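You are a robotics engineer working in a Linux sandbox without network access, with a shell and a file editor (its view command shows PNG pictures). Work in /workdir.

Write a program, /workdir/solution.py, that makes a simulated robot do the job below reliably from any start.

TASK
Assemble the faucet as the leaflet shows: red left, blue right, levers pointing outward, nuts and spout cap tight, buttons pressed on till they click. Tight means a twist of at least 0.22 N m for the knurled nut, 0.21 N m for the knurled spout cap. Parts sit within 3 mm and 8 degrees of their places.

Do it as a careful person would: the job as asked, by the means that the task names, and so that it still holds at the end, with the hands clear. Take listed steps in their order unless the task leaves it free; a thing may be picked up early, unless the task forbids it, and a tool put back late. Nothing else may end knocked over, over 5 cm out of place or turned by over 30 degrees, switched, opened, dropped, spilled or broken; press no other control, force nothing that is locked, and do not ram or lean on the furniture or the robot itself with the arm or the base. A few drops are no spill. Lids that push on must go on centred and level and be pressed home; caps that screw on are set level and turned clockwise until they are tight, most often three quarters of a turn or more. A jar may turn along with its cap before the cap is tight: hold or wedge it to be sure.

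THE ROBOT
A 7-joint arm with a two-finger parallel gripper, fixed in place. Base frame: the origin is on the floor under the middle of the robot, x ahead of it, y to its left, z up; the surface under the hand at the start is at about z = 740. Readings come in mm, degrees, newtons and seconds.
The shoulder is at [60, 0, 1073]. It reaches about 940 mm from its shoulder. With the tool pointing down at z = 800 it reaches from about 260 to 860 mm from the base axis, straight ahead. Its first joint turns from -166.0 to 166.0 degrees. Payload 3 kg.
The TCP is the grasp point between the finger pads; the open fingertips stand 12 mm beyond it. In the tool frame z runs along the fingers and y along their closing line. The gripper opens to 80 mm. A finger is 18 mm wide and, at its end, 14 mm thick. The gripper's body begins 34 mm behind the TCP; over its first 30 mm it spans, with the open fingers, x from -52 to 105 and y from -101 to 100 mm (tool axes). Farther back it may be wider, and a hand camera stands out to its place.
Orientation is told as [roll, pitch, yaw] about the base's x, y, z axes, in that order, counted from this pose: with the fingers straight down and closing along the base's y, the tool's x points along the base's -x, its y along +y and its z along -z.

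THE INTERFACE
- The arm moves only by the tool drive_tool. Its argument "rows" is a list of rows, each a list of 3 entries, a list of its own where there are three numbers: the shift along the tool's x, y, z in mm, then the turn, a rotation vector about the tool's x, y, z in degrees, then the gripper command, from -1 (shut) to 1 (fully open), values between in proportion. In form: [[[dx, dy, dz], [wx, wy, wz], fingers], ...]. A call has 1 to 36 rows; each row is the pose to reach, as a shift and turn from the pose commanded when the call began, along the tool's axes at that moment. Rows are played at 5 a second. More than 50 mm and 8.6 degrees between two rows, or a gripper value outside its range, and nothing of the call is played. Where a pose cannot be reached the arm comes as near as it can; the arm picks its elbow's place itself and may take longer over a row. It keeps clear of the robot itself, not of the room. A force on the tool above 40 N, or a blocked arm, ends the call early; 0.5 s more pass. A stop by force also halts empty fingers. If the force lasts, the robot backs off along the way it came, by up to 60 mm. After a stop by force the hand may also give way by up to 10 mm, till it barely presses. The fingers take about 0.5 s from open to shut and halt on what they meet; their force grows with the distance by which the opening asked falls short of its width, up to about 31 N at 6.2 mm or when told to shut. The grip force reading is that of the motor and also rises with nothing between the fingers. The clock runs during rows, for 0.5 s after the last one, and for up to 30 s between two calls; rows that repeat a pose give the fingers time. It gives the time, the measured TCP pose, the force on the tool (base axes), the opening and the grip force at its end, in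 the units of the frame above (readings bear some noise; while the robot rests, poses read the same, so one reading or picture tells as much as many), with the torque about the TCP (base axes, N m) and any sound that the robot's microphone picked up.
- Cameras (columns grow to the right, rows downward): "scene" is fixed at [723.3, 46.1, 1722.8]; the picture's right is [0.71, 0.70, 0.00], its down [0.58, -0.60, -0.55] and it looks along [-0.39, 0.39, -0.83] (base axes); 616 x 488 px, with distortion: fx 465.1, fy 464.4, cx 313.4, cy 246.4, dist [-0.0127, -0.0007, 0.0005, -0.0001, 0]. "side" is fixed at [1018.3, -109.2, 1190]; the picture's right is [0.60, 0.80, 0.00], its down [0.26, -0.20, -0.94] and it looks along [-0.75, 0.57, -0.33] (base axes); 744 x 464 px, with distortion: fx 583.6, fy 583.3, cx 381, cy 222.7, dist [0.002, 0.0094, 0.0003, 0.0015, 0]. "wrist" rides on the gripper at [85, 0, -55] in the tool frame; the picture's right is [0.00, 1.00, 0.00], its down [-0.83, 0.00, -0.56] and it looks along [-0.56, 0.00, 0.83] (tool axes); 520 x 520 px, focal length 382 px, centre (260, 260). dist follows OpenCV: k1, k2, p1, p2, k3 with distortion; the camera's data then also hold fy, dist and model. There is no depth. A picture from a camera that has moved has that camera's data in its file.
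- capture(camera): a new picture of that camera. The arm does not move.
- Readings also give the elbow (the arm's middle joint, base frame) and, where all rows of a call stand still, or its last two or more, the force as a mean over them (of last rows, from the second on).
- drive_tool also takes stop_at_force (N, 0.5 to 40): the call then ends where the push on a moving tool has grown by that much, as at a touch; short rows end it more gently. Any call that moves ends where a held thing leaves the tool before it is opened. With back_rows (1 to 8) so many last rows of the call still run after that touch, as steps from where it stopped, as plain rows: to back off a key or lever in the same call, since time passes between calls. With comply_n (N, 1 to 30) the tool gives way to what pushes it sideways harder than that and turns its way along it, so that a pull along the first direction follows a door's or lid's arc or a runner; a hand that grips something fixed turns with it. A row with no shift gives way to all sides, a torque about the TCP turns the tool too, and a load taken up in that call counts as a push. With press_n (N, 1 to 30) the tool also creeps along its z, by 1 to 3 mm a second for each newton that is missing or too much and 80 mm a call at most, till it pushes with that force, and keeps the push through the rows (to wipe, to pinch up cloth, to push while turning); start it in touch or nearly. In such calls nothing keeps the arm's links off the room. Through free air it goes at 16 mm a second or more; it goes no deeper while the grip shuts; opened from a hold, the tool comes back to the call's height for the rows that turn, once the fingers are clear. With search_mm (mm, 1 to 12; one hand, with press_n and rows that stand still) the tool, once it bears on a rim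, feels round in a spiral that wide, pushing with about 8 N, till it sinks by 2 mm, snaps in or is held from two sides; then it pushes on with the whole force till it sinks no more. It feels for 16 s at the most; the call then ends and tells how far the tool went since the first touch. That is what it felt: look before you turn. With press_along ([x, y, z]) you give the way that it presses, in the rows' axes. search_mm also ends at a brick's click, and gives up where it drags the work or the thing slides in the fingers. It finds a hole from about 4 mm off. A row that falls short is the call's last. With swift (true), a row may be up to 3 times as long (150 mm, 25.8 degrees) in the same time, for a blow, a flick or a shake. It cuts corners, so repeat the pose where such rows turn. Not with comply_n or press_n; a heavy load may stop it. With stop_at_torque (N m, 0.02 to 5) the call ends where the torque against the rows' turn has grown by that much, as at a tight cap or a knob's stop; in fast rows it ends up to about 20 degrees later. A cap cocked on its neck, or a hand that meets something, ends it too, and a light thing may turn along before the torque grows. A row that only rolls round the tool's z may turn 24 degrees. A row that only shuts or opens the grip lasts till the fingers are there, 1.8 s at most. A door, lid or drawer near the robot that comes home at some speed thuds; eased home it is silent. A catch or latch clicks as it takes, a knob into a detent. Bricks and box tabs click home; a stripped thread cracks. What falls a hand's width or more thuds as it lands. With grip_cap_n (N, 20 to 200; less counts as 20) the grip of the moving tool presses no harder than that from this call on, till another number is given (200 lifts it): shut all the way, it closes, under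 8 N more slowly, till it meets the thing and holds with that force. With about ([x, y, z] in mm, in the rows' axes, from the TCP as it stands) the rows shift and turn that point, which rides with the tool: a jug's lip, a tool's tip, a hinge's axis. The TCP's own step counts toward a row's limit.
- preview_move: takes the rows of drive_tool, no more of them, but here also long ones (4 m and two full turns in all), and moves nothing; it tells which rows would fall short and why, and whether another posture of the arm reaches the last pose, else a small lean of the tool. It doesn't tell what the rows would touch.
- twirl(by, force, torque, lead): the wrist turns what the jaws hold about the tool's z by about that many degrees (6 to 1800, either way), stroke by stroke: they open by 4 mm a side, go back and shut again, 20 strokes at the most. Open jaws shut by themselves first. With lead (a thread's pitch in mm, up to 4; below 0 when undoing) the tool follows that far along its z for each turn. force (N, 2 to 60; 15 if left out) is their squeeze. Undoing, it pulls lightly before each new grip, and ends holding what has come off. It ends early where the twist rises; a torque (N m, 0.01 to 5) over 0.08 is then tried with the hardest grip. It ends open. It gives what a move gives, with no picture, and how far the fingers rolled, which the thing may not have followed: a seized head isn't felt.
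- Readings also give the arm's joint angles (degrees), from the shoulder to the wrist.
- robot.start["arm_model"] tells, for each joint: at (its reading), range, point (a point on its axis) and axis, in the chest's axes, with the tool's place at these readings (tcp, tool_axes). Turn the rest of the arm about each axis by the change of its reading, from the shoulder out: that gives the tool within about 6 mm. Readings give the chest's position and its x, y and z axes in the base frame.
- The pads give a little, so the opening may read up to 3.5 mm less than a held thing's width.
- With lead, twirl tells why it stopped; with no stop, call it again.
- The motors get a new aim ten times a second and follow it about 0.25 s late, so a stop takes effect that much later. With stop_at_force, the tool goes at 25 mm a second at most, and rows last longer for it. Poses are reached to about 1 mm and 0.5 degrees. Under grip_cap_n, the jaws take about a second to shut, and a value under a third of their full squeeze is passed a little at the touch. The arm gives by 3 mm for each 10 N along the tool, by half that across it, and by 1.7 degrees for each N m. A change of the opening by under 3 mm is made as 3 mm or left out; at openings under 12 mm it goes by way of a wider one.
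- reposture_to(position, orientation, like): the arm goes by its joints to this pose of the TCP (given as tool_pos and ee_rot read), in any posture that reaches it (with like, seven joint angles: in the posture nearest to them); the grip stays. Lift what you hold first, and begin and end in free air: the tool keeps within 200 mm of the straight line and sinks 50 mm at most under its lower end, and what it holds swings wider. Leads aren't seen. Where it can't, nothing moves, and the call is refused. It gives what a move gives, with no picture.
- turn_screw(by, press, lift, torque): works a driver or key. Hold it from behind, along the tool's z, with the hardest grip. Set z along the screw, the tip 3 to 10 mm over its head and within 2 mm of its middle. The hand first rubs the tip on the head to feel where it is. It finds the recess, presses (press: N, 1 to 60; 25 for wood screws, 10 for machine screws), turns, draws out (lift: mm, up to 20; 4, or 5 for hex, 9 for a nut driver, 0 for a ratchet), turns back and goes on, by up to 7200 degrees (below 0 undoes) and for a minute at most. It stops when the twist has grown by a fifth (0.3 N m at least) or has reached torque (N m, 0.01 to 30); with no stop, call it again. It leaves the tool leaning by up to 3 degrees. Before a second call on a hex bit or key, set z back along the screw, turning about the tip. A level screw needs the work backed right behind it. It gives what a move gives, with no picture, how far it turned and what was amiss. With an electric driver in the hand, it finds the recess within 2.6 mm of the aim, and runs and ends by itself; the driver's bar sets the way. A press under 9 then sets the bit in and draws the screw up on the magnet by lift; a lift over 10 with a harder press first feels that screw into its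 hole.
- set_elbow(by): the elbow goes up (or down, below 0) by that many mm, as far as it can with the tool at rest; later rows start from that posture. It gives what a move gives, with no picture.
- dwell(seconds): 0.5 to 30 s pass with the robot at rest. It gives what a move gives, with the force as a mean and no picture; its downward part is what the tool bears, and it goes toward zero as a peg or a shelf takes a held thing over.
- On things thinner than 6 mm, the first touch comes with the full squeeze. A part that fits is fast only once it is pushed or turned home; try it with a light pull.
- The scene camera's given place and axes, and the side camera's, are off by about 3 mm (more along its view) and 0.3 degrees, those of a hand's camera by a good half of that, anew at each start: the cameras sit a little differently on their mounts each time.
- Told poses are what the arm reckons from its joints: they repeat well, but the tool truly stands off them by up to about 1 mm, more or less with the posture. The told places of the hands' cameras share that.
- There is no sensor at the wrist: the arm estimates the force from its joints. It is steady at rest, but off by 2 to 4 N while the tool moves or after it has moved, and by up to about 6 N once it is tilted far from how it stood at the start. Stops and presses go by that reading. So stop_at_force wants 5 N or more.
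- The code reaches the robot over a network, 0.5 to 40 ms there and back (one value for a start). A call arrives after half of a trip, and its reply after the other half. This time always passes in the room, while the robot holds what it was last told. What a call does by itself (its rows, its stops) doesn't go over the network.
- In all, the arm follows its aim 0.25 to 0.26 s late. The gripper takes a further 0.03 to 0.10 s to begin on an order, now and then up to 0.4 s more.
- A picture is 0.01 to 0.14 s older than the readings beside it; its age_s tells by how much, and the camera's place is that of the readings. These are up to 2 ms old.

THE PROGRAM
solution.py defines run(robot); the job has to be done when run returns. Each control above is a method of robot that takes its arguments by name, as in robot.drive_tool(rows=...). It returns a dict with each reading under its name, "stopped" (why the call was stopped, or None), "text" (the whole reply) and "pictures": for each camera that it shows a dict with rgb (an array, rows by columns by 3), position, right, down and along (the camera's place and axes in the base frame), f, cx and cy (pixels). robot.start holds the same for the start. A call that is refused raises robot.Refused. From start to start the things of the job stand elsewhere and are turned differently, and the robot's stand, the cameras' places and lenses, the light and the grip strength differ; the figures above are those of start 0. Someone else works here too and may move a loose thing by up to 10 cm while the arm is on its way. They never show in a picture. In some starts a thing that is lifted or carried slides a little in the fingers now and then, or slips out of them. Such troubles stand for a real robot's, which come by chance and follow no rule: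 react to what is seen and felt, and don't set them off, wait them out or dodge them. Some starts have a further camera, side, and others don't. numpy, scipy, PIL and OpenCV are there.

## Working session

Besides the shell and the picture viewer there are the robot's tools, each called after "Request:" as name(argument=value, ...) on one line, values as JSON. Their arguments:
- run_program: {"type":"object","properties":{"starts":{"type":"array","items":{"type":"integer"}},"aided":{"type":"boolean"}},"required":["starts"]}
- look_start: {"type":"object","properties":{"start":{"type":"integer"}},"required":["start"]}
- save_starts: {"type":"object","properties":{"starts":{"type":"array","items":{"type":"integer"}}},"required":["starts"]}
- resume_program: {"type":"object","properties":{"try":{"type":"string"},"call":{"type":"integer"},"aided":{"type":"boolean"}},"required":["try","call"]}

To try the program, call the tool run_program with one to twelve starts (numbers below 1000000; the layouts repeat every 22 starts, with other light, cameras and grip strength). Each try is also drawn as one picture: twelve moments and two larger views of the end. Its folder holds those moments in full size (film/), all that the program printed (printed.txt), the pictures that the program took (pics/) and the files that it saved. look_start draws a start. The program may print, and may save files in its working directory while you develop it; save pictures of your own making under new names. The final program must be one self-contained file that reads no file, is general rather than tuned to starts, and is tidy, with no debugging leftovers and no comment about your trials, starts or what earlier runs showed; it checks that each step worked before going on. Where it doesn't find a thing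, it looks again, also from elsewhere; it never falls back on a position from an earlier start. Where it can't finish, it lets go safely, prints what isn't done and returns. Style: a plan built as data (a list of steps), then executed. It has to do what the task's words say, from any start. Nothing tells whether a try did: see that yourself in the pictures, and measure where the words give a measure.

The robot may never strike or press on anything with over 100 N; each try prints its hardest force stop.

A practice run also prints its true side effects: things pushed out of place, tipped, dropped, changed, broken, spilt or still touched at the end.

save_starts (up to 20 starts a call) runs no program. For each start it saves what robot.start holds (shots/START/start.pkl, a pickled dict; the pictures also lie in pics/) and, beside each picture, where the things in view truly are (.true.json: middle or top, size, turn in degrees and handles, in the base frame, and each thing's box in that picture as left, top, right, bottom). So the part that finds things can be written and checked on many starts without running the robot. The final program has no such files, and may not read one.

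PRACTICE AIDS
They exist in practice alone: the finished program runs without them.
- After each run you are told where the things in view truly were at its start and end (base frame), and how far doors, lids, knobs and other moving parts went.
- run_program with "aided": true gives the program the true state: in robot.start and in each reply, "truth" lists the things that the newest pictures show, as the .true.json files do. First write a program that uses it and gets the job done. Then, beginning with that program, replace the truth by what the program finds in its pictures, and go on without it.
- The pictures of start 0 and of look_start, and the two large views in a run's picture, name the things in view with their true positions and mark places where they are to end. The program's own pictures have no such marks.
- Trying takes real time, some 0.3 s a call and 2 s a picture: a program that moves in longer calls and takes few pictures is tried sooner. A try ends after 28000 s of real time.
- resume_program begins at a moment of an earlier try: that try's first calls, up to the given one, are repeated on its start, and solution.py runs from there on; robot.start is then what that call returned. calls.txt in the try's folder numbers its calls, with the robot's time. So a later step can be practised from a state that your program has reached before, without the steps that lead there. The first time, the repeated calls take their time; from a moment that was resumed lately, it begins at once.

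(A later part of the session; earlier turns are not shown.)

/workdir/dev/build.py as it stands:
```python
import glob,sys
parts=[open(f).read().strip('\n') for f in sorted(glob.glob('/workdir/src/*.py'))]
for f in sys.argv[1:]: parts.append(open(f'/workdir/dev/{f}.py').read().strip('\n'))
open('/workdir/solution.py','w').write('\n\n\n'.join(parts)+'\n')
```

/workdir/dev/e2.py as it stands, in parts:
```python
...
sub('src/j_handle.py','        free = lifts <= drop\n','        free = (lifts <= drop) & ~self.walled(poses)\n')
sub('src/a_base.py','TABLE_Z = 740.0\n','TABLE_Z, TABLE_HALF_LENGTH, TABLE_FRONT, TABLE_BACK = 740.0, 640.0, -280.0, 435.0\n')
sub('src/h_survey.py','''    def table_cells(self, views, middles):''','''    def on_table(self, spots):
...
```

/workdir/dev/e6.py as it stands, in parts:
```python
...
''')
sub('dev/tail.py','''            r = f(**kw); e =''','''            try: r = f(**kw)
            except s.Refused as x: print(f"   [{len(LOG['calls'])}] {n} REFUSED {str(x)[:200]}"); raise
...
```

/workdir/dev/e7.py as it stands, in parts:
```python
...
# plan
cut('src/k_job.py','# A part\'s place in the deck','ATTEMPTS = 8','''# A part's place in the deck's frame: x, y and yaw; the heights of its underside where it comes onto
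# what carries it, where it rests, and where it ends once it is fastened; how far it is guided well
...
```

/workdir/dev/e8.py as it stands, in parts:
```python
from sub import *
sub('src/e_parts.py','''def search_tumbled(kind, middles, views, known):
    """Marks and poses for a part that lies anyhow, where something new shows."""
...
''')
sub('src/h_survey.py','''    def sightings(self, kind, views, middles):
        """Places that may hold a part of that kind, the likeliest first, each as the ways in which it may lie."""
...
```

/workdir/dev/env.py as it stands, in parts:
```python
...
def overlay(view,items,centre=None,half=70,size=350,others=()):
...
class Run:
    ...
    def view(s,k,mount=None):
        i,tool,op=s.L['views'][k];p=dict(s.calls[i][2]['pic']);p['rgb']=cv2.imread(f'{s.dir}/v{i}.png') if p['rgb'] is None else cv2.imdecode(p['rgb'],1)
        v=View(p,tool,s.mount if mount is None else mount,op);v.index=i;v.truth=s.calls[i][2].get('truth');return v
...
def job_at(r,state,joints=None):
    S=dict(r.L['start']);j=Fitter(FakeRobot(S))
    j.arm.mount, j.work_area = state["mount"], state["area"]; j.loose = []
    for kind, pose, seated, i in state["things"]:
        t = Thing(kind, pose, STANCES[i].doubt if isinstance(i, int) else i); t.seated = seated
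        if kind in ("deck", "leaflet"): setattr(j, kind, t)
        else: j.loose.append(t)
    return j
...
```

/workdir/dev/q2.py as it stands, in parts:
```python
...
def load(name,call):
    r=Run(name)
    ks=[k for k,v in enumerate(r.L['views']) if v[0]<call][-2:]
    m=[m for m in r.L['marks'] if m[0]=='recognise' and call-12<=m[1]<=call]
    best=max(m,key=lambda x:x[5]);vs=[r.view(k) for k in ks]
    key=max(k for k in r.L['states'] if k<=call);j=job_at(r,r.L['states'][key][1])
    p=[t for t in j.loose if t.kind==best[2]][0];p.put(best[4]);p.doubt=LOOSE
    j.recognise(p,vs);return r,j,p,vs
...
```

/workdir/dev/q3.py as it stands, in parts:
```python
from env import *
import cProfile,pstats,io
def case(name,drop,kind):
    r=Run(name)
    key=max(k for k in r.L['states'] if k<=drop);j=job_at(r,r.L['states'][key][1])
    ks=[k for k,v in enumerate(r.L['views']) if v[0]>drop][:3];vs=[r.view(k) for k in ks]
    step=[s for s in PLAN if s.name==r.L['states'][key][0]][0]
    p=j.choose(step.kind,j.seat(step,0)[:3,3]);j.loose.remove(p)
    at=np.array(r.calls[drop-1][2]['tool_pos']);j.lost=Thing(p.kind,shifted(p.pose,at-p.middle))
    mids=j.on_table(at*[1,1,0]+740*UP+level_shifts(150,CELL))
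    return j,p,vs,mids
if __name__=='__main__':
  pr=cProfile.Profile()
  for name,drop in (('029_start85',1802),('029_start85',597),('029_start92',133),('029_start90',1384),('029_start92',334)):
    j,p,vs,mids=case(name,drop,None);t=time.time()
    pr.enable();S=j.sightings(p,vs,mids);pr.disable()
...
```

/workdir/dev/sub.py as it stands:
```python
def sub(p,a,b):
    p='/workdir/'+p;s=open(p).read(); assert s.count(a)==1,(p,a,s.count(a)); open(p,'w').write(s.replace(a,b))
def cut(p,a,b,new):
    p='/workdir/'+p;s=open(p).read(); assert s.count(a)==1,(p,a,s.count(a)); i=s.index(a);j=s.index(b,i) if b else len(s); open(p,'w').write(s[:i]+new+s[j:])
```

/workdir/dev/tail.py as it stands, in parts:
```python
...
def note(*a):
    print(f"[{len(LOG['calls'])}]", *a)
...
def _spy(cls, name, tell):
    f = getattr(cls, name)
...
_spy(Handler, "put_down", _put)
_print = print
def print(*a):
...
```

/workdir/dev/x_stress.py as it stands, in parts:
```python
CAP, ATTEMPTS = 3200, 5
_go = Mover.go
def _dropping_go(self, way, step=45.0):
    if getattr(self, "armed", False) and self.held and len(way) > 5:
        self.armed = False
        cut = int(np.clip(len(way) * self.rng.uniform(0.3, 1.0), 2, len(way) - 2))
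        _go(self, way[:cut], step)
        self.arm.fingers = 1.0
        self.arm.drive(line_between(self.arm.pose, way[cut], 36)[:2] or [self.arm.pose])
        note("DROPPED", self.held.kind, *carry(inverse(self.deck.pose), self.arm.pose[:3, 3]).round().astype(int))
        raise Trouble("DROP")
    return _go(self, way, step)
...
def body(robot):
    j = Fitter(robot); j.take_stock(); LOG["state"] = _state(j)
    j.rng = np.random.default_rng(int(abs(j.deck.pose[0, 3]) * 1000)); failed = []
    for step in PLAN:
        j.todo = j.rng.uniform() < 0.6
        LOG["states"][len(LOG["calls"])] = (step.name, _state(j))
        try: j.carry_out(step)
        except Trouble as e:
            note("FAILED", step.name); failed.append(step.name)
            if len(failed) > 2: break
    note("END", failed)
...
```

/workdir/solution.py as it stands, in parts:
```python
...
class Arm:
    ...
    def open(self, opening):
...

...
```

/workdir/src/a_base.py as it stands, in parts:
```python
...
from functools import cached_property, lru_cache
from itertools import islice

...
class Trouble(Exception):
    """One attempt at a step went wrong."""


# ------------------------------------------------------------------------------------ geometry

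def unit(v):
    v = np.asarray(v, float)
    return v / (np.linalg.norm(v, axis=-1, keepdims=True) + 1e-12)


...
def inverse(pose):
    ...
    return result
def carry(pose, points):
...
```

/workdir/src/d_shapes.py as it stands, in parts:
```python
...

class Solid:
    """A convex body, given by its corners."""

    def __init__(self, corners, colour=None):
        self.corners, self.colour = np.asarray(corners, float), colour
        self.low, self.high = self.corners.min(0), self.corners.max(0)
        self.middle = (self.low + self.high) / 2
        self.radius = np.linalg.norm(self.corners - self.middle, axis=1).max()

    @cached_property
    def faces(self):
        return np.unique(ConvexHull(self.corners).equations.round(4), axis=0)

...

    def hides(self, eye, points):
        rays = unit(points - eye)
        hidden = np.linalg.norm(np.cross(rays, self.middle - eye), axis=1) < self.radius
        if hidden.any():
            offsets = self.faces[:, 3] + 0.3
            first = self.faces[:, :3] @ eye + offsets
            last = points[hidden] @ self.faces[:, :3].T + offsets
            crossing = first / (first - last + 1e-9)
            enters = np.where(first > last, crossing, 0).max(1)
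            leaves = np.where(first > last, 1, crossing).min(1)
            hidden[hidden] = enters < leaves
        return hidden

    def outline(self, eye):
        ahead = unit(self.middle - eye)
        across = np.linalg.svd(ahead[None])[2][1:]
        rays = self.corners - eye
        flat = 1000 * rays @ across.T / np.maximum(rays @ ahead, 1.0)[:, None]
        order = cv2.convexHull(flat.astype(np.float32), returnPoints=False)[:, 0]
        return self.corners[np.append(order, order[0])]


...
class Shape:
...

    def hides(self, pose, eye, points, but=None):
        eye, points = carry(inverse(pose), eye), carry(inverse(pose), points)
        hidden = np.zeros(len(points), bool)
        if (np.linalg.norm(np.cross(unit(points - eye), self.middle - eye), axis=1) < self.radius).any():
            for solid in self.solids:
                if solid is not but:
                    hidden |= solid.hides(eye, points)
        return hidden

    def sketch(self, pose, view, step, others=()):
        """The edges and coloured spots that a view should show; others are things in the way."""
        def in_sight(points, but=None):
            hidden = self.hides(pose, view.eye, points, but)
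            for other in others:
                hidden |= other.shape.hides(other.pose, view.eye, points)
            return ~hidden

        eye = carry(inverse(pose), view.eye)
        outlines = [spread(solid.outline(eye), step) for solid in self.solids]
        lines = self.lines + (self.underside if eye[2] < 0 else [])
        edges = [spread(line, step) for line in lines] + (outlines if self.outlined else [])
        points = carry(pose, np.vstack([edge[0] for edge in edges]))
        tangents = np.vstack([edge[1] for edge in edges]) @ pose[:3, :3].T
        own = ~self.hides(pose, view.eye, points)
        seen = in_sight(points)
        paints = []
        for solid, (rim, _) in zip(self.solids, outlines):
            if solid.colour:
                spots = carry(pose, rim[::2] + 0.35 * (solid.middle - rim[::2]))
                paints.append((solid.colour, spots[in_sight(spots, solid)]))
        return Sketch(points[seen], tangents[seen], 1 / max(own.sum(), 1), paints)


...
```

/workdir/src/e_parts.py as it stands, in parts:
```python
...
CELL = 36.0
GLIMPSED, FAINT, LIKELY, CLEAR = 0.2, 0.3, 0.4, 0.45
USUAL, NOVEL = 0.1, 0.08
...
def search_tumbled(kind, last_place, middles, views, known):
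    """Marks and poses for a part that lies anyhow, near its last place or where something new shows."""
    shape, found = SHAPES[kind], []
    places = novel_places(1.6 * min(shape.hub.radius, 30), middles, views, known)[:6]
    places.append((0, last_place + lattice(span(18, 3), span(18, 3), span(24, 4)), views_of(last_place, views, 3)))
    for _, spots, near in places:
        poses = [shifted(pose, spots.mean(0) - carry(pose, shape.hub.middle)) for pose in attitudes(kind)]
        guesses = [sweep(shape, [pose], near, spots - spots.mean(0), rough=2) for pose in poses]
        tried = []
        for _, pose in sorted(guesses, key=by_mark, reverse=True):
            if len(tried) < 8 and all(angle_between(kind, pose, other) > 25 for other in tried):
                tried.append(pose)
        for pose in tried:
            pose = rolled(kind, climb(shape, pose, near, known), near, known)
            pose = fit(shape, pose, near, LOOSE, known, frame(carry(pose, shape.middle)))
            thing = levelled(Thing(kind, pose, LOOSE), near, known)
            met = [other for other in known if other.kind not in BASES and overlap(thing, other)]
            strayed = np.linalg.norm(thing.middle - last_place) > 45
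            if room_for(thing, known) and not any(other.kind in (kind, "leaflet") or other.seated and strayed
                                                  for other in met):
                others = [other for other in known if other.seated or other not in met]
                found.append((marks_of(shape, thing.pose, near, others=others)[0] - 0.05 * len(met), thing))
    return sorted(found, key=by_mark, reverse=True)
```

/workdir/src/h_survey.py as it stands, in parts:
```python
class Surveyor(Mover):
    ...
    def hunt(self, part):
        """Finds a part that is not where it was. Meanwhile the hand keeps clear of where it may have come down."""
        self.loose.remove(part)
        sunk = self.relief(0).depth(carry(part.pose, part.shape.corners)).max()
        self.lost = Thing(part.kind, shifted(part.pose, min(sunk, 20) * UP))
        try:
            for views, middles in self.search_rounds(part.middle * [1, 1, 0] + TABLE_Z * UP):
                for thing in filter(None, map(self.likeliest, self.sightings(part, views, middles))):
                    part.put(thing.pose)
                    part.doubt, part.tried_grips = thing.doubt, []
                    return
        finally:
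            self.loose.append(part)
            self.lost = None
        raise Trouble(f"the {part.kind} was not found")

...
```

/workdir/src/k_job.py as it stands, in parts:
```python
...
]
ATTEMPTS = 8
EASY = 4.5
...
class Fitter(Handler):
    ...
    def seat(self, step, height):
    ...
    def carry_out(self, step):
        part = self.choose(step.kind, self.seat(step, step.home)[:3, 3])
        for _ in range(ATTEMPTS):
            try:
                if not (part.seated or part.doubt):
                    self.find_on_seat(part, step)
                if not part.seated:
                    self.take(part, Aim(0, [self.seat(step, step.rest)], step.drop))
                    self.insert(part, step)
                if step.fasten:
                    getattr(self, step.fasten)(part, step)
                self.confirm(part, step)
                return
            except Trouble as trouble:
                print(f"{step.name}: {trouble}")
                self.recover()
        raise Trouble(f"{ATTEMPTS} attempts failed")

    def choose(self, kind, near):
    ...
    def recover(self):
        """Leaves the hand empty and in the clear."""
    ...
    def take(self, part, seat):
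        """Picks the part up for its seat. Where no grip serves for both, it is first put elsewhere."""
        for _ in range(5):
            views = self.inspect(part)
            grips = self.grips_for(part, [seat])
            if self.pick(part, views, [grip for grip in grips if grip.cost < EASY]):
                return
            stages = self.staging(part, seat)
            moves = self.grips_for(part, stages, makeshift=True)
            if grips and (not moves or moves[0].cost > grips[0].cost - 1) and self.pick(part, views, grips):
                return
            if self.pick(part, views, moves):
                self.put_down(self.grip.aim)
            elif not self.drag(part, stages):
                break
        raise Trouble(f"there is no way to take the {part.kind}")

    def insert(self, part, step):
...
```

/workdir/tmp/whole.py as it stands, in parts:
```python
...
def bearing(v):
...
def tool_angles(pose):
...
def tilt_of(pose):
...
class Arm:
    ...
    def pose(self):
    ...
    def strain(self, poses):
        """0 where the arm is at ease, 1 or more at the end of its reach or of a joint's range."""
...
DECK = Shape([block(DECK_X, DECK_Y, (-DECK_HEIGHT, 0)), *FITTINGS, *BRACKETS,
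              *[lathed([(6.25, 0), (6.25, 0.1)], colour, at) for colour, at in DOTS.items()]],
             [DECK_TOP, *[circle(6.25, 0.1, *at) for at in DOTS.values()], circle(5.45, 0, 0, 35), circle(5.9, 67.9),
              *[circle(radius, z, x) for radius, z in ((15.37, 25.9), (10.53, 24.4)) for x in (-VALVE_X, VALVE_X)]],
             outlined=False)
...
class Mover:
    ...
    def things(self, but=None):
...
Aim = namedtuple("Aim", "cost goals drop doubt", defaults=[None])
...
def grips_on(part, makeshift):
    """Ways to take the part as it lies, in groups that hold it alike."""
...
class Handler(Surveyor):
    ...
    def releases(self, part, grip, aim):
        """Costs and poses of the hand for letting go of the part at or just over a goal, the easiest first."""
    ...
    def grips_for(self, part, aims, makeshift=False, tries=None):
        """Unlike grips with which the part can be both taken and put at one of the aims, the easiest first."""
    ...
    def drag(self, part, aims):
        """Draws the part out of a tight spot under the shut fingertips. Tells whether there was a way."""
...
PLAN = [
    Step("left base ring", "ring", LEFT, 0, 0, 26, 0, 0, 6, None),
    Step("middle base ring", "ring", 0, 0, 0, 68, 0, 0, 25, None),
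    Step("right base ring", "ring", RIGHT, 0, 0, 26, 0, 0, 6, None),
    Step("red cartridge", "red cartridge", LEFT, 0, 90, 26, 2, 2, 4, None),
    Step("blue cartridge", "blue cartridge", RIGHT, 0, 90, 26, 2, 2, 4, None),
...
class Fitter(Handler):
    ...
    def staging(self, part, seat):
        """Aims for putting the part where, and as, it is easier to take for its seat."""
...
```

```bash
cd /workdir/dev; cat > q4.py <<'EOF'
from sub import *
sub('src/d_shapes.py','''        self.radius = np.linalg.norm(self.corners - self.middle, axis=1).max()

    @cached_property
    def hub(self):''','''        self.radius = np.linalg.norm(self.corners - self.middle, axis=1).max()
        self.balls = np.array([[*solid.middle, solid.radius] for solid in self.solids])

    @cached_property
    def hub(self):''')
cut('src/d_shapes.py','''    def hides(self, pose, eye, points, but=None):''','''    def sketch(''','''    def hides(self, pose, eye, points, but=None):
        eye, points = (eye - pose[:3, 3]) @ pose[:3, :3], (points - pose[:3, 3]) @ pose[:3, :3]
        hidden, met = np.zeros(len(points), bool), balls_met(self.balls, eye, points)
        for k in np.flatnonzero(met.any(0)):
            if self.solids[k] is not but:
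                hidden[met[:, k]] |= self.solids[k].hides(eye, points[met[:, k]])
        return hidden

''')
cut('src/d_shapes.py','''    def hides(self, eye, points):''','''    def outline(''','''    def hides(self, eye, points):
        offsets = self.faces[:, 3] + 0.3
        first, last = self.faces[:, :3] @ eye + offsets, points @ self.faces[:, :3].T + offsets
        crossing = first / (first - last + 1e-9)
        return np.where(first > last, crossing, 0).max(1) < np.where(first > last, 1, crossing).min(1)

''')
sub('src/d_shapes.py','''class Solid:''','''def balls_met(balls, eye, points):
    """For each point and each ball (x, y, z, radius), whether the line of sight runs through the ball."""
    middles = balls[:, :3] - eye
    return (middles ** 2).sum(1) - (unit(points - eye) @ middles.T) ** 2 < balls[:, 3] ** 2


class Solid:''')
cut('src/d_shapes.py','''        def in_sight(points, but=None):''','''        outlines = [''','''        def in_sight(points):
            return ~np.any([np.zeros(len(points), bool)]
                           + [other.shape.hides(other.pose, view.eye, points) for other in others], 0)

        balls = np.reshape([[*other.middle, other.shape.radius + self.radius] for other in others], (-1, 4))
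        others = list(compress(others, balls_met(balls, view.eye, carry(pose, [self.middle]))[0]))
        eye = carry(inverse(pose), view.eye)
''')
sub('src/d_shapes.py','''        seen = in_sight(points)
''','''        seen = own & in_sight(points)
''')
sub('src/d_shapes.py','spots[in_sight(spots, solid)]','spots[~self.hides(pose, view.eye, spots, solid) & in_sight(spots)]')
sub('src/a_base.py','import islice','import compress, islice')
sub('src/e_parts.py','''    for _, spots, near in places:
        poses =''','''    for _, spots, near in places:
        if any(mark > CERTAIN for mark, _ in found):
            break
        poses =''')
sub('src/e_parts.py','GLIMPSED, FAINT, LIKELY, CLEAR = 0.2, 0.3, 0.4, 0.45','GLIMPSED, FAINT, LIKELY, CLEAR, CERTAIN = 0.2, 0.3, 0.4, 0.45, 0.62')
sub('src/a_base.py','''    """One attempt at a step went wrong."""
''','''    """One attempt at a step went wrong."""
    weight = 1


class Impasse(Trouble):
    """A trouble that another attempt is unlikely to get round."""
    weight = 5
''')
sub('src/h_survey.py','raise Trouble(f"the {part.kind} was not found")','raise Impasse(f"the {part.kind} was not found")')
sub('src/k_job.py','''            elif not self.drag(part, stages):
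                break
        raise Trouble(f"there is no way to take the {part.kind}")
''','''            elif not self.drag(part, stages):
                raise Impasse(f"there is no way to take the {part.kind}")
        raise Trouble(f"the {part.kind} still does not lie as it should")
''')
sub('src/k_job.py','ATTEMPTS = 8','PATIENCE = 12')
sub('src/k_job.py','''        part = self.choose(step.kind, self.seat(step, step.home)[:3, 3])
        for _ in range(ATTEMPTS):
''','''        part, patience = self.choose(step.kind, self.seat(step, step.home)[:3, 3]), PATIENCE
        while patience > 0:
''')
sub('src/k_job.py','''                self.recover()
        raise Trouble(f"{ATTEMPTS} attempts failed")''','''                patience -= trouble.weight
                self.recover()
        raise Trouble(f"too many attempts at the {step.name} failed")''')
sub('dev/x_stress.py','CAP, ATTEMPTS = 3200, 5','CAP, PATIENCE = 3200, 8')
EOF
python3 q4.py; OMP_NUM_THREADS=1 python3 q3.py | head -22
```

```text
lever 10 [[(0, 0.74), (180, 0.75)]]
nut 10 [[(0, 0.72), (180, 0.81)]]
ring 11 [[(180, 0.73), (0, 0.56)]]
red button 3 [[(0, 0.85), (27, 0.83)]]
red cartridge 71 [[(90, 0.42), (101, 0.39)]]
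        5    0.001    0.000  104.427   20.885 /workdir/tmp/whole.py:1340(sightings)
        5    0.053    0.011   97.572   19.514 /workdir/tmp/whole.py:999(search_tumbled)
     8565   19.434    0.002   97.059    0.011 /workdir/tmp/whole.py:654(marks_of)
     3539    0.090    0.000   96.663    0.027 /workdir/tmp/whole.py:678(sweep)
    26221    1.720    0.000   34.942    0.001 /workdir/tmp/whole.py:561(sketch)
   120621   29.650    0.000   29.703    0.000 /workdir/tmp/whole.py:375(project)
       64    0.014    0.000   22.783    0.356 /workdir/tmp/whole.py:697(climb)
   134656    2.440    0.000   13.764    0.000 /workdir/tmp/whole.py:553(hides)
  1585119    9.062    0.000    9.062    0.000 {method 'reduce' of 'numpy.ufunc' objects}
   193189    3.047    0.000    9.008    0.000 /workdir/tmp/whole.py:458(spread)
    58489    1.640    0.000    9.000    0.000 /workdir/tmp/whole.py:336(at)
    63419    0.559    0.000    7.556    0.000 /workdir/tmp/whole.py:322(sample)
       64    0.003    0.000    7.545    0.118 /workdir/tmp/whole.py:978(rolled)
   197844    5.074    0.000    6.978    0.000 /workdir/tmp/whole.py:499(hides)
   105591    1.855    0.000    6.807    0.000 /workdir/tmp/whole.py:505(outline)
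        5    0.001    0.000    6.288    1.258 /workdir/tmp/whole.py:871(search)
    63419    5.302    0.000    5.302    0.000 {remap}
```

```bash
cd /workdir/dev; cat > q4.py <<'EOF'
from sub import *
sub('dev/x_stress.py','self.rng.uniform(0.3, 1.0)','self.rng.uniform(-0.15, 0.9)')
sub('dev/x_stress.py','j.rng.uniform() < 0.6','j.rng.uniform() < (0.9 if "lever" in step.kind or "cartridge" in step.kind else 0.45)')
sub('dev/tail.py','''_print = print''','''def _drag(self, before, r, part, aims):
    if before is None: return 1
    note("drag", r)
_spy(Handler, "drag", _drag)
_print = print''')
EOF
python3 q4.py; cd ..; python3 dev/build.py tail x_stress; python3 -c "import ast;ast.parse(open('solution.py').read())"
```

```text
(no output)
```

Request:
run_program(starts=[93,95,97,99,103], aided=true)

```text
start 93: the program ran to its end; ended at 639 s after 349 calls; force stops 0; side effects: none; picture: runs/030_start93/film.png
truly, at the start (base frame, mm): base ring middle [188.0, 479.0, 744.0], turned -112.0 degrees; base ring middle [250.0, 331.0, 744.0], turned 90.0 degrees; base ring middle [-79.0, 586.0, 744.0], turned -142.0 degrees; red cartridge middle [428.0, 527.0, 780.0], turned 165.0 degrees; bell cover middle [350.0, 828.0, 763.0], turned 8.0 degrees; lever handle middle [128.0, 567.0, 749.0], turned 42.0 degrees; blue cartridge middle [343.0, 293.0, 780.0], turned -47.0 degrees; bell cover middle [16.0, 624.0, 763.0], turned 21.0 degrees; lever handle middle [149.0, 730.0, 749.0], turned -125.0 degrees; spout middle [622.0, 156.0, 777.0], turned -53.0 degrees; lift rod middle [554.0, 228.0, 790.0], turned -53.0 degrees; knurled nut middle [280.0, 614.0, 750.0], turned -15.0 degrees; red button middle [357.0, 228.0, 746.0], turned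 -30.0 degrees; knurled nut middle [190.0, 628.0, 750.0], turned -127.0 degrees; blue button middle [433.0, 132.0, 746.0], turned 6.0 degrees; knurled spout cap middle [523.0, 58.0, 750.0], turned -174.0 degrees
truly, at the end (base frame, mm): base ring middle [342.0, 486.0, 816.0], turned 113.0 degrees; base ring middle [346.0, 345.0, 744.0], turned -55.0 degrees; base ring middle [-79.0, 586.0, 744.0], turned -142.0 degrees; red cartridge middle [463.0, 474.0, 750.0], turned -137.0 degrees; bell cover middle [350.0, 828.0, 763.0], turned 8.0 degrees; lever handle middle [128.0, 567.0, 749.0], turned 42.0 degrees; blue cartridge middle [343.0, 293.0, 780.0], turned -47.0 degrees; bell cover middle [16.0, 624.0, 763.0], turned 21.0 degrees; lever handle middle [149.0, 730.0, 749.0], turned -125.0 degrees; spout middle [622.0, 156.0, 777.0], turned -53.0 degrees; lift rod middle [554.0, 228.0, 790.0], turned -53.0 degrees; knurled nut middle [280.0, 614.0, 750.0], turned -15.0 degrees; red button middle [357.0, 228.0, 746.0], turned -30.0 degrees; knurled nut middle [190.0, 628.0, 750.0], turned -127.0 degrees; blue button middle [433.0, 132.0, 746.0], turned 6.0 degrees; knurled spout cap middle [523.0, 58.0, 750.0], turned -174.0 degrees
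middle base ring: the ring is gone from under the hand
[145] found 7 -189 -67 t0 
 [164]  thud
[164] DROPPED ring 1 -32 97
[203] found 0 -97 -66 t180 
[212] drag False
middle base ring: there is no way to take the ring
[223] drag False
middle base ring: there is no way to take the ring
[224] FAILED middle base ring
[234] drag False
right base ring: there is no way to take the ring
[245] drag False
right base ring: there is no way to take the ring
[246] FAILED right base ring
[264] DROPPED red cartridge -77 72 104
[287] found -15 80 -62 t91 
red cartridge: the fingers stand at 0 mm, so they do not hold the red cartridge
[328] found -8 77 -62 t90 
[337] drag False
red cartridge: there is no way to take the red cartridge
[348] drag False
red cartridge: there is no way to take the red cartridge
[349] FAILED red cartridge
[349] END ['middle base ring', 'right base ring', 'red cartridge']
real 1035 cpu 398 calls 349 pics 69 MB 269

start 95: the program ran to its end; ended at 1920 s after 1181 calls; force stops 0; side effects: none; picture: runs/030_start95/film.png
truly, at the start (base frame, mm): base ring middle [553.0, 506.0, 744.0], turned -133.0 degrees; base ring middle [382.0, 549.0, 744.0], turned -135.0 degrees; base ring middle [350.0, 162.0, 744.0], turned -38.0 degrees; red cartridge middle [389.0, -43.0, 780.0], turned 171.0 degrees; bell cover middle [343.0, 441.0, 763.0], turned 27.0 degrees; lever handle middle [331.0, 276.0, 749.0], turned -103.0 degrees; blue cartridge middle [366.0, -169.0, 780.0], turned 126.0 degrees; bell cover middle [477.0, 308.0, 763.0], turned 47.0 degrees; lever handle middle [653.0, 51.0, 749.0], turned 130.0 degrees; spout middle [603.0, -365.0, 767.0], turned -137.0 degrees; lift rod middle [548.0, -216.0, 790.0], turned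 -92.0 degrees; knurled nut middle [629.0, 304.0, 750.0], turned 86.0 degrees; red button middle [350.0, -105.0, 746.0], turned 168.0 degrees; knurled nut middle [558.0, 349.0, 750.0], turned 27.0 degrees; blue button middle [363.0, -232.0, 746.0], turned -92.0 degrees; knurled spout cap middle [381.0, -336.0, 750.0], turned 158.0 degrees
truly, at the end (base frame, mm): base ring middle [535.0, 50.0, 816.0], turned 121.0 degrees; base ring middle [535.0, -52.0, 816.0], turned -156.0 degrees; base ring middle [535.0, 152.0, 816.0], turned -168.0 degrees; red cartridge middle [535.0, 152.0, 854.0], turned -90.0 degrees; bell cover middle [536.0, -52.0, 844.0], turned -65.0 degrees; lever handle middle [536.0, -75.0, 877.0], turned -90.0 degrees; blue cartridge middle [535.0, -52.0, 854.0], turned -92.0 degrees; bell cover middle [535.0, 152.0, 844.0], turned -3.0 degrees; lever handle middle [535.0, 174.0, 877.0], turned 90.0 degrees; spout middle [498.0, 50.0, 853.0], turned -90.0 degrees; lift rod middle [570.0, 49.0, 835.0], turned -67.0 degrees; red button middle [535.0, 152.0, 893.0], turned 146.0 degrees; knurled nut middle [535.0, -52.0, 838.0], turned -103.0 degrees; blue button middle [535.0, -52.0, 893.0], turned -173.0 degrees; knurled spout cap middle [535.0, 50.0, 877.0], turned 80.0 degrees; leaflet middle [814.0, 63.0, 873.0], turned -89.0 degrees
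[136] DROPPED ring -243 10 57
[159] found -270 10 -55 t29 
 [208]  thud
[208] DROPPED ring -468 -145 44
[231] found -495 -152 -67 t0 
 [276]  thud
[276] DROPPED red cartridge 82 -138 97
[300] found 93 -146 -31 t0 
 [325]  it sank and bears again, or is  
 [349]  thud
[349] DROPPED blue cartridge 153 -72 104
[372] found 215 -58 -62 t90 
[693] DROPPED lever -51 57 109
[721] found -41 92 -64 t1 
[740] put  t0
 [831]  thud
[831] DROPPED red button 136 -172 47
[855] found 207 -175 -66 t0 
 [956]  thud
[956] DROPPED spout 389 64 58
[979] found 385 50 -42 t19 
[997] put ROUGH t18
[1003]   in hand spout [ 0.  -0.3  1.7] [ 0.  -8.8  0. ]
[1064] DROPPED cap 56 -22 114
[1100] found 215 -39 -57 t89 
[1181] END []
real 1988 cpu 464 calls 1181 pics 163 MB 586

start 97: the program ran to its end; ended at 2054 s after 1266 calls; force stops 0; side effects: none; picture: runs/030_start97/film.png
truly, at the start (base frame, mm): base ring middle [-10.0, 707.0, 744.0], turned 96.0 degrees; base ring middle [-367.0, 463.0, 744.0], turned 99.0 degrees; base ring middle [-229.0, 594.0, 744.0], turned -8.0 degrees; red cartridge middle [247.0, 676.0, 780.0], turned -5.0 degrees; bell cover middle [35.0, 482.0, 763.0], turned 130.0 degrees; lever handle middle [-94.0, 580.0, 749.0], turned -56.0 degrees; blue cartridge middle [347.0, 470.0, 780.0], turned -106.0 degrees; bell cover middle [9.0, 349.0, 763.0], turned -159.0 degrees; lever handle middle [-176.0, 695.0, 749.0], turned -91.0 degrees; spout middle [534.0, 396.0, 765.0], turned -63.0 degrees; lift rod middle [353.0, 627.0, 790.0], turned 13.0 degrees; knurled nut middle [-115.0, 478.0, 750.0], turned -11.0 degrees; red button middle [288.0, 483.0, 746.0], turned -133.0 degrees; knurled nut middle [-217.0, 505.0, 750.0], turned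 -163.0 degrees; blue button middle [284.0, 372.0, 746.0], turned -147.0 degrees; knurled spout cap middle [356.0, 520.0, 750.0], turned -72.0 degrees
truly, at the end (base frame, mm): base ring middle [-2.0, 585.0, 816.0], turned 6.0 degrees; base ring middle [202.0, 585.0, 816.0], turned -94.0 degrees; base ring middle [100.0, 584.0, 816.0], turned 12.0 degrees; red cartridge middle [-2.0, 585.0, 854.0], turned 1.0 degrees; bell cover middle [-2.0, 584.0, 844.0], turned -64.0 degrees; lever handle middle [-25.0, 585.0, 877.0], turned -180.0 degrees; blue cartridge middle [202.0, 585.0, 854.0], turned -180.0 degrees; bell cover middle [201.0, 585.0, 844.0], turned -80.0 degrees; lever handle middle [225.0, 585.0, 877.0], turned -1.0 degrees; spout middle [99.0, 548.0, 853.0], turned -1.0 degrees; lift rod middle [101.0, 620.0, 835.0], turned -4.0 degrees; knurled nut middle [-2.0, 585.0, 838.0], turned -102.0 degrees; red button middle [-2.0, 585.0, 893.0], turned -134.0 degrees; knurled nut middle [202.0, 585.0, 838.0], turned 175.0 degrees; blue button middle [202.0, 585.0, 893.0], turned 172.0 degrees; knurled spout cap middle [100.0, 585.0, 877.0], turned 161.0 degrees
 [138]  thud
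[138] DROPPED ring -299 6 43
[161] found -324 7 -67 t0 
[206] DROPPED ring -259 -77 45
[230] found -285 -83 -55 t28 
[282] DROPPED red cartridge 7 40 148
[305] found 99 123 -62 t90 
[323] put  t90
 [361]  it sank and bears again, or is  
 [385]  thud
[385] DROPPED blue cartridge 236 -107 98
[408] found 209 -160 -62 t90 
 [466]  thud
[466] DROPPED nut -207 -99 51
[490] found -214 -104 -61 t0 
 [613]  thud
[613] DROPPED nut -294 -76 51
[636] found -314 -78 -62 t0 
 [787]  thud
[787] DROPPED bell 5 -118 79
[806] found -39 -95 -48 t0 
[854] DROPPED lever -151 6 108
[895] found -306 -28 -64 t5 TRUE 2mm t180
 [922]  it sank and bears again, or is  
 [946]  thud
[946] DROPPED lever -205 107 57
[974] found -216 89 -63 t0 
 [1022]  thud
[1022] DROPPED red button 161 -94 63
[1045] found 181 -100 -66 t0 
 [1070]  it sank and bears again, or is  snap
 [1135]  thud
[1135] DROPPED spout 409 -175 62
[1158] found 424 -187 -48 t18 
[1266] END []
real 2172 cpu 524 calls 1266 pics 180 MB 271

start 99: the program ran to its end; ended at 2492 s after 1589 calls; force stops 0; side effects: none; picture: runs/030_start99/film.png
truly, at the start (base frame, mm): base ring middle [442.0, 325.0, 744.0], turned -75.0 degrees; base ring middle [337.0, 194.0, 744.0], turned 92.0 degrees; base ring middle [347.0, 505.0, 744.0], turned 87.0 degrees; red cartridge middle [443.0, -7.0, 780.0], turned 2.0 degrees; bell cover middle [317.0, 396.0, 763.0], turned -95.0 degrees; lever handle middle [488.0, 237.0, 749.0], turned 105.0 degrees; blue cartridge middle [414.0, -128.0, 780.0], turned 99.0 degrees; bell cover middle [396.0, 113.0, 763.0], turned 162.0 degrees; lever handle middle [731.0, 370.0, 749.0], turned 62.0 degrees; spout middle [511.0, -395.0, 777.0], turned -109.0 degrees; lift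 rod middle [533.0, -299.0, 790.0], turned -109.0 degrees; knurled nut middle [561.0, 269.0, 750.0], turned 171.0 degrees; red button middle [430.0, -207.0, 746.0], turned 161.0 degrees; knurled nut middle [573.0, 406.0, 750.0], turned -48.0 degrees; blue button middle [325.0, -221.0, 746.0], turned 3.0 degrees; knurled spout cap middle [319.0, -331.0, 750.0], turned 163.0 degrees
truly, at the end (base frame, mm): base ring middle [535.0, 0.0, 816.0], turned 107.0 degrees; base ring middle [535.0, 102.0, 816.0], turned -48.0 degrees; base ring middle [535.0, -102.0, 816.0], turned -5.0 degrees; red cartridge middle [483.0, -41.0, 750.0], turned -6.0 degrees; bell cover middle [535.0, -102.0, 844.0], turned 55.0 degrees; lever handle middle [542.0, 126.0, 877.0], turned 90.0 degrees; blue cartridge middle [535.0, -102.0, 854.0], turned -92.0 degrees; bell cover middle [536.0, 102.0, 844.0], turned 134.0 degrees; lever handle middle [534.0, -124.0, 877.0], turned -93.0 degrees; spout middle [511.0, -395.0, 777.0], turned -109.0 degrees; lift rod middle [533.0, -299.0, 790.0], turned -109.0 degrees; red button middle [541.0, 105.0, 892.0], turned 162.0 degrees; knurled nut middle [535.0, -102.0, 838.0], turned -135.0 degrees; blue button middle [478.0, -133.0, 746.0], turned -42.0 degrees; knurled spout cap middle [319.0, -331.0, 750.0], turned 163.0 degrees; parts board middle [554.0, -352.0, 763.0], turned -109.0 degrees
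middle base ring: the ring is gone from under the hand
[142] found -318 -190 -67 t0 
 [159]  thud
[159] DROPPED ring -172 -102 60
[182] found -195 -117 -67 t0 
 [232]  thud
[232] DROPPED ring -201 -95 45
[255] found -212 -99 -67 t0 
 [269]  the held thing left the tool; t 
right base ring: stopped in row 1: the held thing left the tool; the commanded pose is now the measured one
[292] found -212 -100 -67 t0 
[310]   in hand ring [-1.7 -0.   4.5] [-0. -0. -0.]
 [339]  thud
[339] DROPPED red cartridge -29 -62 97
red cartridge: the red cartridge was not found
red cartridge: the red cartridge was not found
[578] FAILED red cartridge
 [597]  thud
[597] DROPPED blue cartridge 122 -97 98
[621] found 58 -185 -62 t90 
 [641]  the held thing left the tool; t 
blue cartridge: stopped in row 4: the held thing left the tool; the commanded pose is now the measured one
[665] found 67 -183 -62 t90 
[686] put  t90
 [748]  thud
[748] DROPPED nut -245 22 49
[771] found -260 25 -62 t0 
 [981]  thud
[981] DROPPED bell -112 -130 57
[1000] found -123 -98 -48 t0 
[1076] DROPPED lever -102 0 114
[1209] found -348 -80 -63 t0 
 [1258]  thud
[1258] DROPPED lever -334 178 46
[1286] found -414 157 -62 t180 
[1300] put  t180
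[1331] put  t90
 [1333]  the held thing left the tool; t 
right lever: stopped in row 9: the held thing left the tool; the commanded pose is now the measured one
[1362] found -431 -55 -63 t0 
red button: the red button did not click
red button: the red button did not click
red button: the red button did not click
red button: the red button did not click
red button: the red button did not click
red button: the red button did not click
red button: the red button did not click
red button: the red button did not click
[1514] FAILED red button
 [1532]  thud
[1532] DROPPED blue button 124 -39 115
[1568] found 133 -57 -66 t4 
[1577] drag False
blue button: there is no way to take the blue button
[1588] drag False
blue button: there is no way to take the blue button
[1589] FAILED blue button
[1589] END ['red cartridge', 'red button', 'blue button']
real 3212 cpu 1325 calls 1589 pics 251 MB 470

start 103: the program ran to its end; ended at 4305 s after 2361 calls; force stops 0; side effects: none; picture: runs/030_start103/film.png
truly, at the start (base frame, mm): base ring middle [177.0, 726.0, 744.0], turned 53.0 degrees; base ring middle [291.0, 275.0, 744.0], turned -58.0 degrees; base ring middle [161.0, 461.0, 744.0], turned 122.0 degrees; red cartridge middle [501.0, 218.0, 780.0], turned -109.0 degrees; bell cover middle [378.0, 540.0, 763.0], turned -110.0 degrees; lever handle middle [216.0, 324.0, 749.0], turned 71.0 degrees; blue cartridge middle [676.0, 321.0, 780.0], turned 80.0 degrees; bell cover middle [550.0, 402.0, 763.0], turned -169.0 degrees; lever handle middle [304.0, 491.0, 749.0], turned 149.0 degrees; spout middle [608.0, 60.0, 766.0], turned 131.0 degrees; lift rod middle [665.0, 139.0, 790.0], turned -45.0 degrees; knurled nut middle [324.0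, 371.0, 750.0], turned -79.0 degrees; red button middle [433.0, 193.0, 746.0], turned -78.0 degrees; knurled nut middle [237.0, 613.0, 750.0], turned -122.0 degrees; blue button middle [609.0, -38.0, 746.0], turned 69.0 degrees; knurled spout cap middle [682.0, -25.0, 750.0], turned 154.0 degrees
truly, at the end (base frame, mm): base ring middle [557.0, 271.0, 816.0], turned -137.0 degrees; base ring middle [412.0, 415.0, 816.0], turned 118.0 degrees; base ring middle [485.0, 342.0, 816.0], turned 28.0 degrees; red cartridge middle [412.0, 415.0, 854.0], turned -45.0 degrees; bell cover middle [412.0, 414.0, 844.0], turned 6.0 degrees; lever handle middle [216.0, 324.0, 749.0], turned 71.0 degrees; blue cartridge middle [556.0, 271.0, 854.0], turned 136.0 degrees; bell cover middle [557.0, 271.0, 844.0], turned -53.0 degrees; lever handle middle [325.0, 537.0, 749.0], turned 64.0 degrees; spout middle [608.0, 60.0, 766.0], turned 131.0 degrees; lift rod middle [665.0, 139.0, 790.0], turned -45.0 degrees; knurled nut middle [429.0, 357.0, 750.0], turned -68.0 degrees; red button middle [424.0, 75.0, 746.0], turned -91.0 degrees; knurled nut middle [237.0, 613.0, 750.0], turned -122.0 degrees; blue button middle [609.0, -38.0, 746.0], turned 69.0 degrees; knurled spout cap middle [682.0, -25.0, 750.0], turned 154.0 degrees

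middle base ring: stopped in row 4: the held thing left the tool; the commanded pose is now the measured one
[203] found -313 -146 -67 t0 
 [220]  thud
[220] DROPPED ring -278 -129 46
[243] found -294 -138 -68 t0 
 [316]  thud
[316] DROPPED red cartridge -66 -15 131
[353] found 96 -132 -63 t98 TRUE 1mm t90
[371] put  t90
[437] DROPPED blue cartridge 103 0 110
[525] found 166 146 -62 t90 
[544] put ROUGH t90
 [608]  thud
[608] DROPPED nut -105 -10 119
left nut: the nut was not found
left nut: the nut was not found
[851] FAILED left nut
right nut: the nut was not found
right nut: the nut was not found
[1073] FAILED right nut
 [1090]  thud
[1090] DROPPED bell -172 39 64
[1113] found -202 -58 -51 t129 
[1132] put  t92
[1164] found -309 -81 -50 t128 
[1182] put  t25
[1210] found -338 -74 -48 t0 
 [1255]  thud
[1255] DROPPED bell 21 73 56
[1278] found 16 110 -47 t176 
[1298] put  t177
right bell cover: the bell has moved
[1341] put  t92
[1346]   in hand bell [-11.    0.2   5.6] [-0. -0. -0.]
[1373] found -309 -75 -48 t127 
[1391] put  t25
[1417] found -343 -74 -48 t0 
[1463] put  t0
[1488] put  t0
[1512] put  t0
[1536] put  t0
[1560] put  t0
left lever: the lever still does not lie as it should
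[1584] put  t0
[1607] put  t0
 [1633]  the held thing left the tool; t 
left lever: stopped in row 1: the held thing left the tool; the commanded pose is now the measured one
[1662] found -244 49 -63 t179 
[1681] put  t179
[1708] put  t176
[1735] put  t176
[1764] put  t177
[1792] put  t176
left lever: the lever still does not lie as it should
[1821] put  t176
[1849] put  t177
 [1851]  the held thing left the tool; t 
left lever: stopped in row 3: the held thing left the tool; the commanded pose is now the measured one
[1879] found -243 33 -63 t0 TRUE 1mm t180
[1894] put  t0
[1921] put  t0
[1947] put  t0
[1970] put  t0
[1993] put  t0
left lever: the lever still does not lie as it should
[2018] put  t0
[2045] put  t0
[2071] put  t0
[2094] put  t0
[2119] put  t0
left lever: the lever still does not lie as it should
[2148] put  t0
[2173] put  t0
 [2198]  the held thing left the tool; t 
left lever: stopped in row 1: the held thing left the tool; the commanded pose is now the measured one
[2226] found -254 25 -62 t180 
[2241] put  t180
[2270] put  t179
[2298] put  t178
[2325] put  t177
[2352] put  t178
left lever: the lever still does not lie as it should
[2361] FAILED left lever
[2361] END ['left nut', 'right nut', 'left lever']
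real 4973 cpu 2503 calls 2361 pics 409 MB 569
```

```bash
cd /workdir/dev; cat > q3.py <<'EOF'
from env import *
r=Run('030_start103')
for m in [m for m in r.L['marks'] if m[0]=='pick' and 1440<m[1]<1490]:
    print(m[1],[(round(g[0],1),tool_angles(g[1]).round().tolist()) for g in m[3]][:3])
m=[m for m in r.L['marks'] if m[0]=='pick' and m[1]>1440][0]
j=job_at(r,m[4]);step=[s for s in PLAN if s.name=='left lever'][0]
print([(t.kind,carry(inverse(j.deck.pose),t.middle).round().tolist(),round(tilt_of(t.pose)),t.seated) for t in j.things()])
p=j.choose('lever',j.seat(step,0)[:3,3]);seat=Aim(0,[j.seat(step,step.rest)],step.drop)
print([g.cost for g in j.grips_for(p,[seat])])
for g in grips_on(p,False)[::40]: print(len(j.releases(p,g,seat)),end=' ')
EOF
OMP_NUM_THREADS=1 python3 q3.py
```

```text
1453 []
1453 [(np.float64(0.7), [149.0, 35.0, 0.0]), (np.float64(0.9), [107.0, 25.0, 0.0]), (np.float64(1.2), [113.0, 15.0, 0.0])]
1477 []
1477 [(np.float64(0.5), [135.0, 20.0, -0.0]), (np.float64(0.6), [135.0, 30.0, -0.0]), (np.float64(0.7), [93.0, 15.0, -0.0])]
[('deck', [0.0, 7.0, -2.0], 0, False), ('leaflet', [-28.0, 304.0, 64.0], 0, False), ('nut', [-365.0, 17.0, -62.0], 0, False), ('ring', [102.0, -0.0, 4.0], 0, np.True_), ('red button', [70.0, -142.0, -66.0], 0, False), ('blue button', [357.0, -181.0, -66.0], 0, False), ('spout', [288.0, -114.0, -48.0], 18, False), ('lever', [-235.0, -23.0, -63.0], 0, False), ('lever', [-176.0, -203.0, -63.0], 0, False), ('cap', [400.0, -121.0, -62.0], 0, False), ('tray', [316.0, 20.0, -50.0], 0, False), ('rod', [270.0, -17.0, -22.0], 0, False), ('ring', [-102.0, 0.0, 4.0], 0, np.True_), ('ring', [-0.0, 0.0, 4.0], 0, np.True_), ('red cartridge', [-102.0, 0.0, 42.0], 0, np.True_), ('blue cartridge', [102.0, -0.0, 42.0], 0, np.True_), ('nut',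 [-105.0, -9.0, 109.0], 0, False), ('bell', [-102.0, 0.0, 32.0], 0, np.True_), ('bell', [102.0, -0.0, 32.0], 0, np.True_)]
[]
0 0 0 0 0 0 0 0 0 0 0 0 0 0 0 0 0 0 0 0 0 0 0 0 0 0 0 0 0 0 0 0 0 0 0 0 0 0 0 0 0 0 0 0 0 0 0 0 0 0 0 0 0 0 0 0 0 0 0 0 0 0 0 0 0 0 0 0 0 0 0 0 0 0 0 0 0 0 0 0 0 0 0 0 0 0 0 0 0 0 0 0 0 0 0 0 0 0 0 0 0 0 0 0 0 0 0 0 0 0 0 0 0 0 0 0 0 0 0 0 0 0 0 0 0 0 0 0 0 0 0 0 0 0 0 0 0 0 0 0 0 0 0 0 0 0 0 0 0 0 0 0 0 0 0 0 
```

View /workdir/runs/030_start103/film.png

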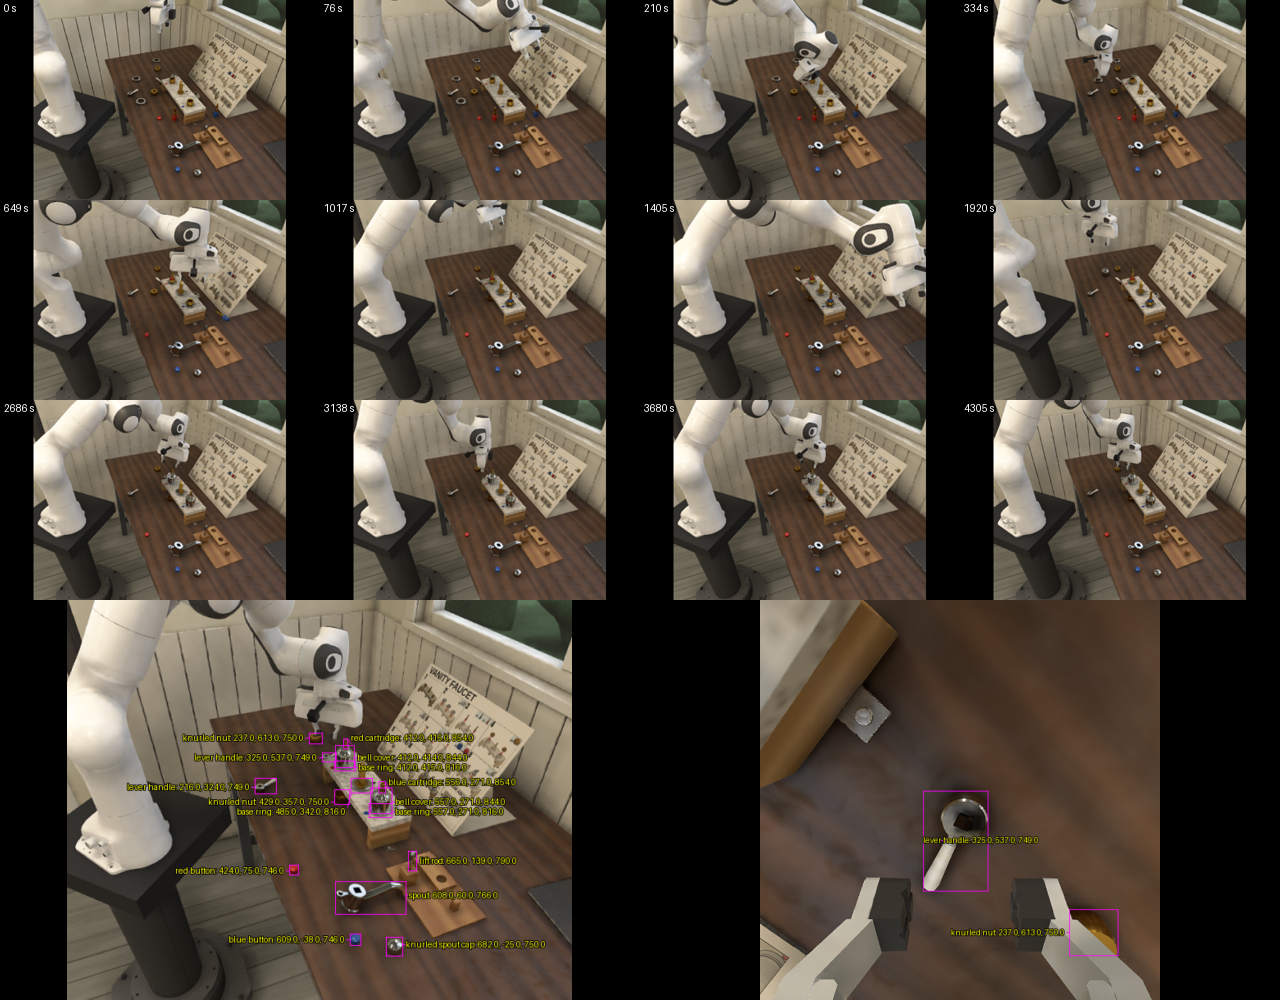

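```bash
cd /workdir/dev; cat > q3.py <<'EOF'
from q2 import *
ims=[]
for name,call in (('030_start93',203),('030_start93',287),('030_start93',328),('030_start99',1568)):
    r,j,p,vs=load(name,call)
    step=[s for s in PLAN if s.name==r.L['states'][max(k for k in r.L['states'] if k<=call)][0]][0]
    seat=Aim(0,[j.seat(step,step.rest)],step.drop);st=j.staging(p,seat)
    print(call,p.kind,'deck',j.deck.pose[:3,3].round(),round(bearing(j.deck.pose[:3,0])),[(t.kind,carry(inverse(j.deck.pose),t.middle).round().tolist()) for t in j.things(p) if np.linalg.norm(t.middle-p.middle)<170])
    print(' stages',[(a.cost,round(tilt_of(a.goals[0])),len(a.goals)) for a in st],'moves',[round(g.cost,1) for g in j.grips_for(p,st,True)])
    G=grips_on(p,True);T=np.concatenate([g.tool for g in G]);O=np.concatenate([[g.opening]*len(g.tool) for g in G])
    rise=np.concatenate([j.rise(g.tool,g.opening,3,p,tucked=True) for g in G]);s=j.arm.strain(T)
    print(' n',len(T),'free',(rise<=0).sum(),'both',((rise<=0)&(s<2.8)).sum())
    for k in np.argsort(np.maximum(rise,0)+5*np.maximum(s-1,0))[:4]: print('  ',(tool_angles(T[k])-[bearing(j.deck.pose[:3,0]),0,0]).round(),rise[k].round(1),s[k].round(1),O[k].round())
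    ims+=[overlay(v,[(p.shape,p.pose),(DECK,j.deck.pose)],None,260,400) for v in vs]
cv2.imwrite('/workdir/tmp/a.png',np.vstack([np.hstack(ims[::2]),np.hstack(ims[1::2])]))
EOF
OMP_NUM_THREADS=1 python3 q3.py
```

```text
203 ring deck [413. 414. 812.] -45 [('deck', [0.0, 7.0, -2.0]), ('ring', [-102.0, 0.0, 4.0]), ('ring', [-58.0, -174.0, -67.0]), ('blue cartridge', [35.0, -135.0, -32.0]), ('red button', [91.0, -172.0, -66.0])]
 stages [(0, 0, 3), (4, 25, 16), (8, 50, 16), (12, 72, 16), (16, 88, 16), (20, 175, 16)] moves []
 n 2095 free 0 both 0
   [97. -2. -4.] 2.7 1.2 66.0
   [97. -7. -4.] 5.1 1.0 66.0
   [ 97. -12.  -4.] 6.2 0.8 66.0
   [107. -11.  -3.] 6.7 0.8 66.0
287 red cartridge deck [413. 414. 812.] -45 [('deck', [0.0, 7.0, -2.0]), ('ring', [-102.0, 0.0, 4.0])]
 stages [(0, 0, 6), (4, 90, 3), (8, 91, 2)] moves [np.float64(23.0)]
 n 1340 free 1 both 1
   [104.  20.   0.] -1.2 0.0 44.0
   [74. 40.  0.] 22.0 0.2 71.0
   [119.  40.   0.] 22.9 0.8 48.0
   [119.  20.   0.] 23.2 0.0 33.0
328 red cartridge deck [413. 414. 812.] -45 [('deck', [0.0, 7.0, -2.0]), ('ring', [-102.0, 0.0, 4.0])]
 stages [(0, 0, 6), (4, 90, 3), (8, 90, 1)] moves []
 n 1309 free 0 both 0
   [103.  20.  -0.] 25.6 0.0 44.0
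   [-62. -20.   0.] 25.6 0.7 33.0
   [118.  20.  -0.] 25.6 0.0 33.0
   [-62. -20.   0.] 25.6 0.7 47.0
1568 blue button deck [535.  -0. 812.] -90 [('deck', [-0.0, 7.0, -2.0]), ('nut', [102.0, 0.0, 26.0]), ('bell', [102.0, 0.0, 32.0]), ('ring', [-0.0, 0.0, 4.0]), ('ring', [102.0, 0.0, 4.0]), ('blue cartridge', [102.0, 0.0, 42.0]), ('lever', [124.0, 0.0, 65.0])]
 stages [(0, 0, 3), (20, 0, 3)] moves []
 n 4716 free 2 both 0
   [ 97. -20.   0.] 4.9 1.5 31.0
   [ 92. -20.  -0.] 4.8 1.7 31.0
   [ 92. -25.  -0.] 2.9 3.2 31.0
   [262.  50.   0.] -0.6 3.8 31.0
```

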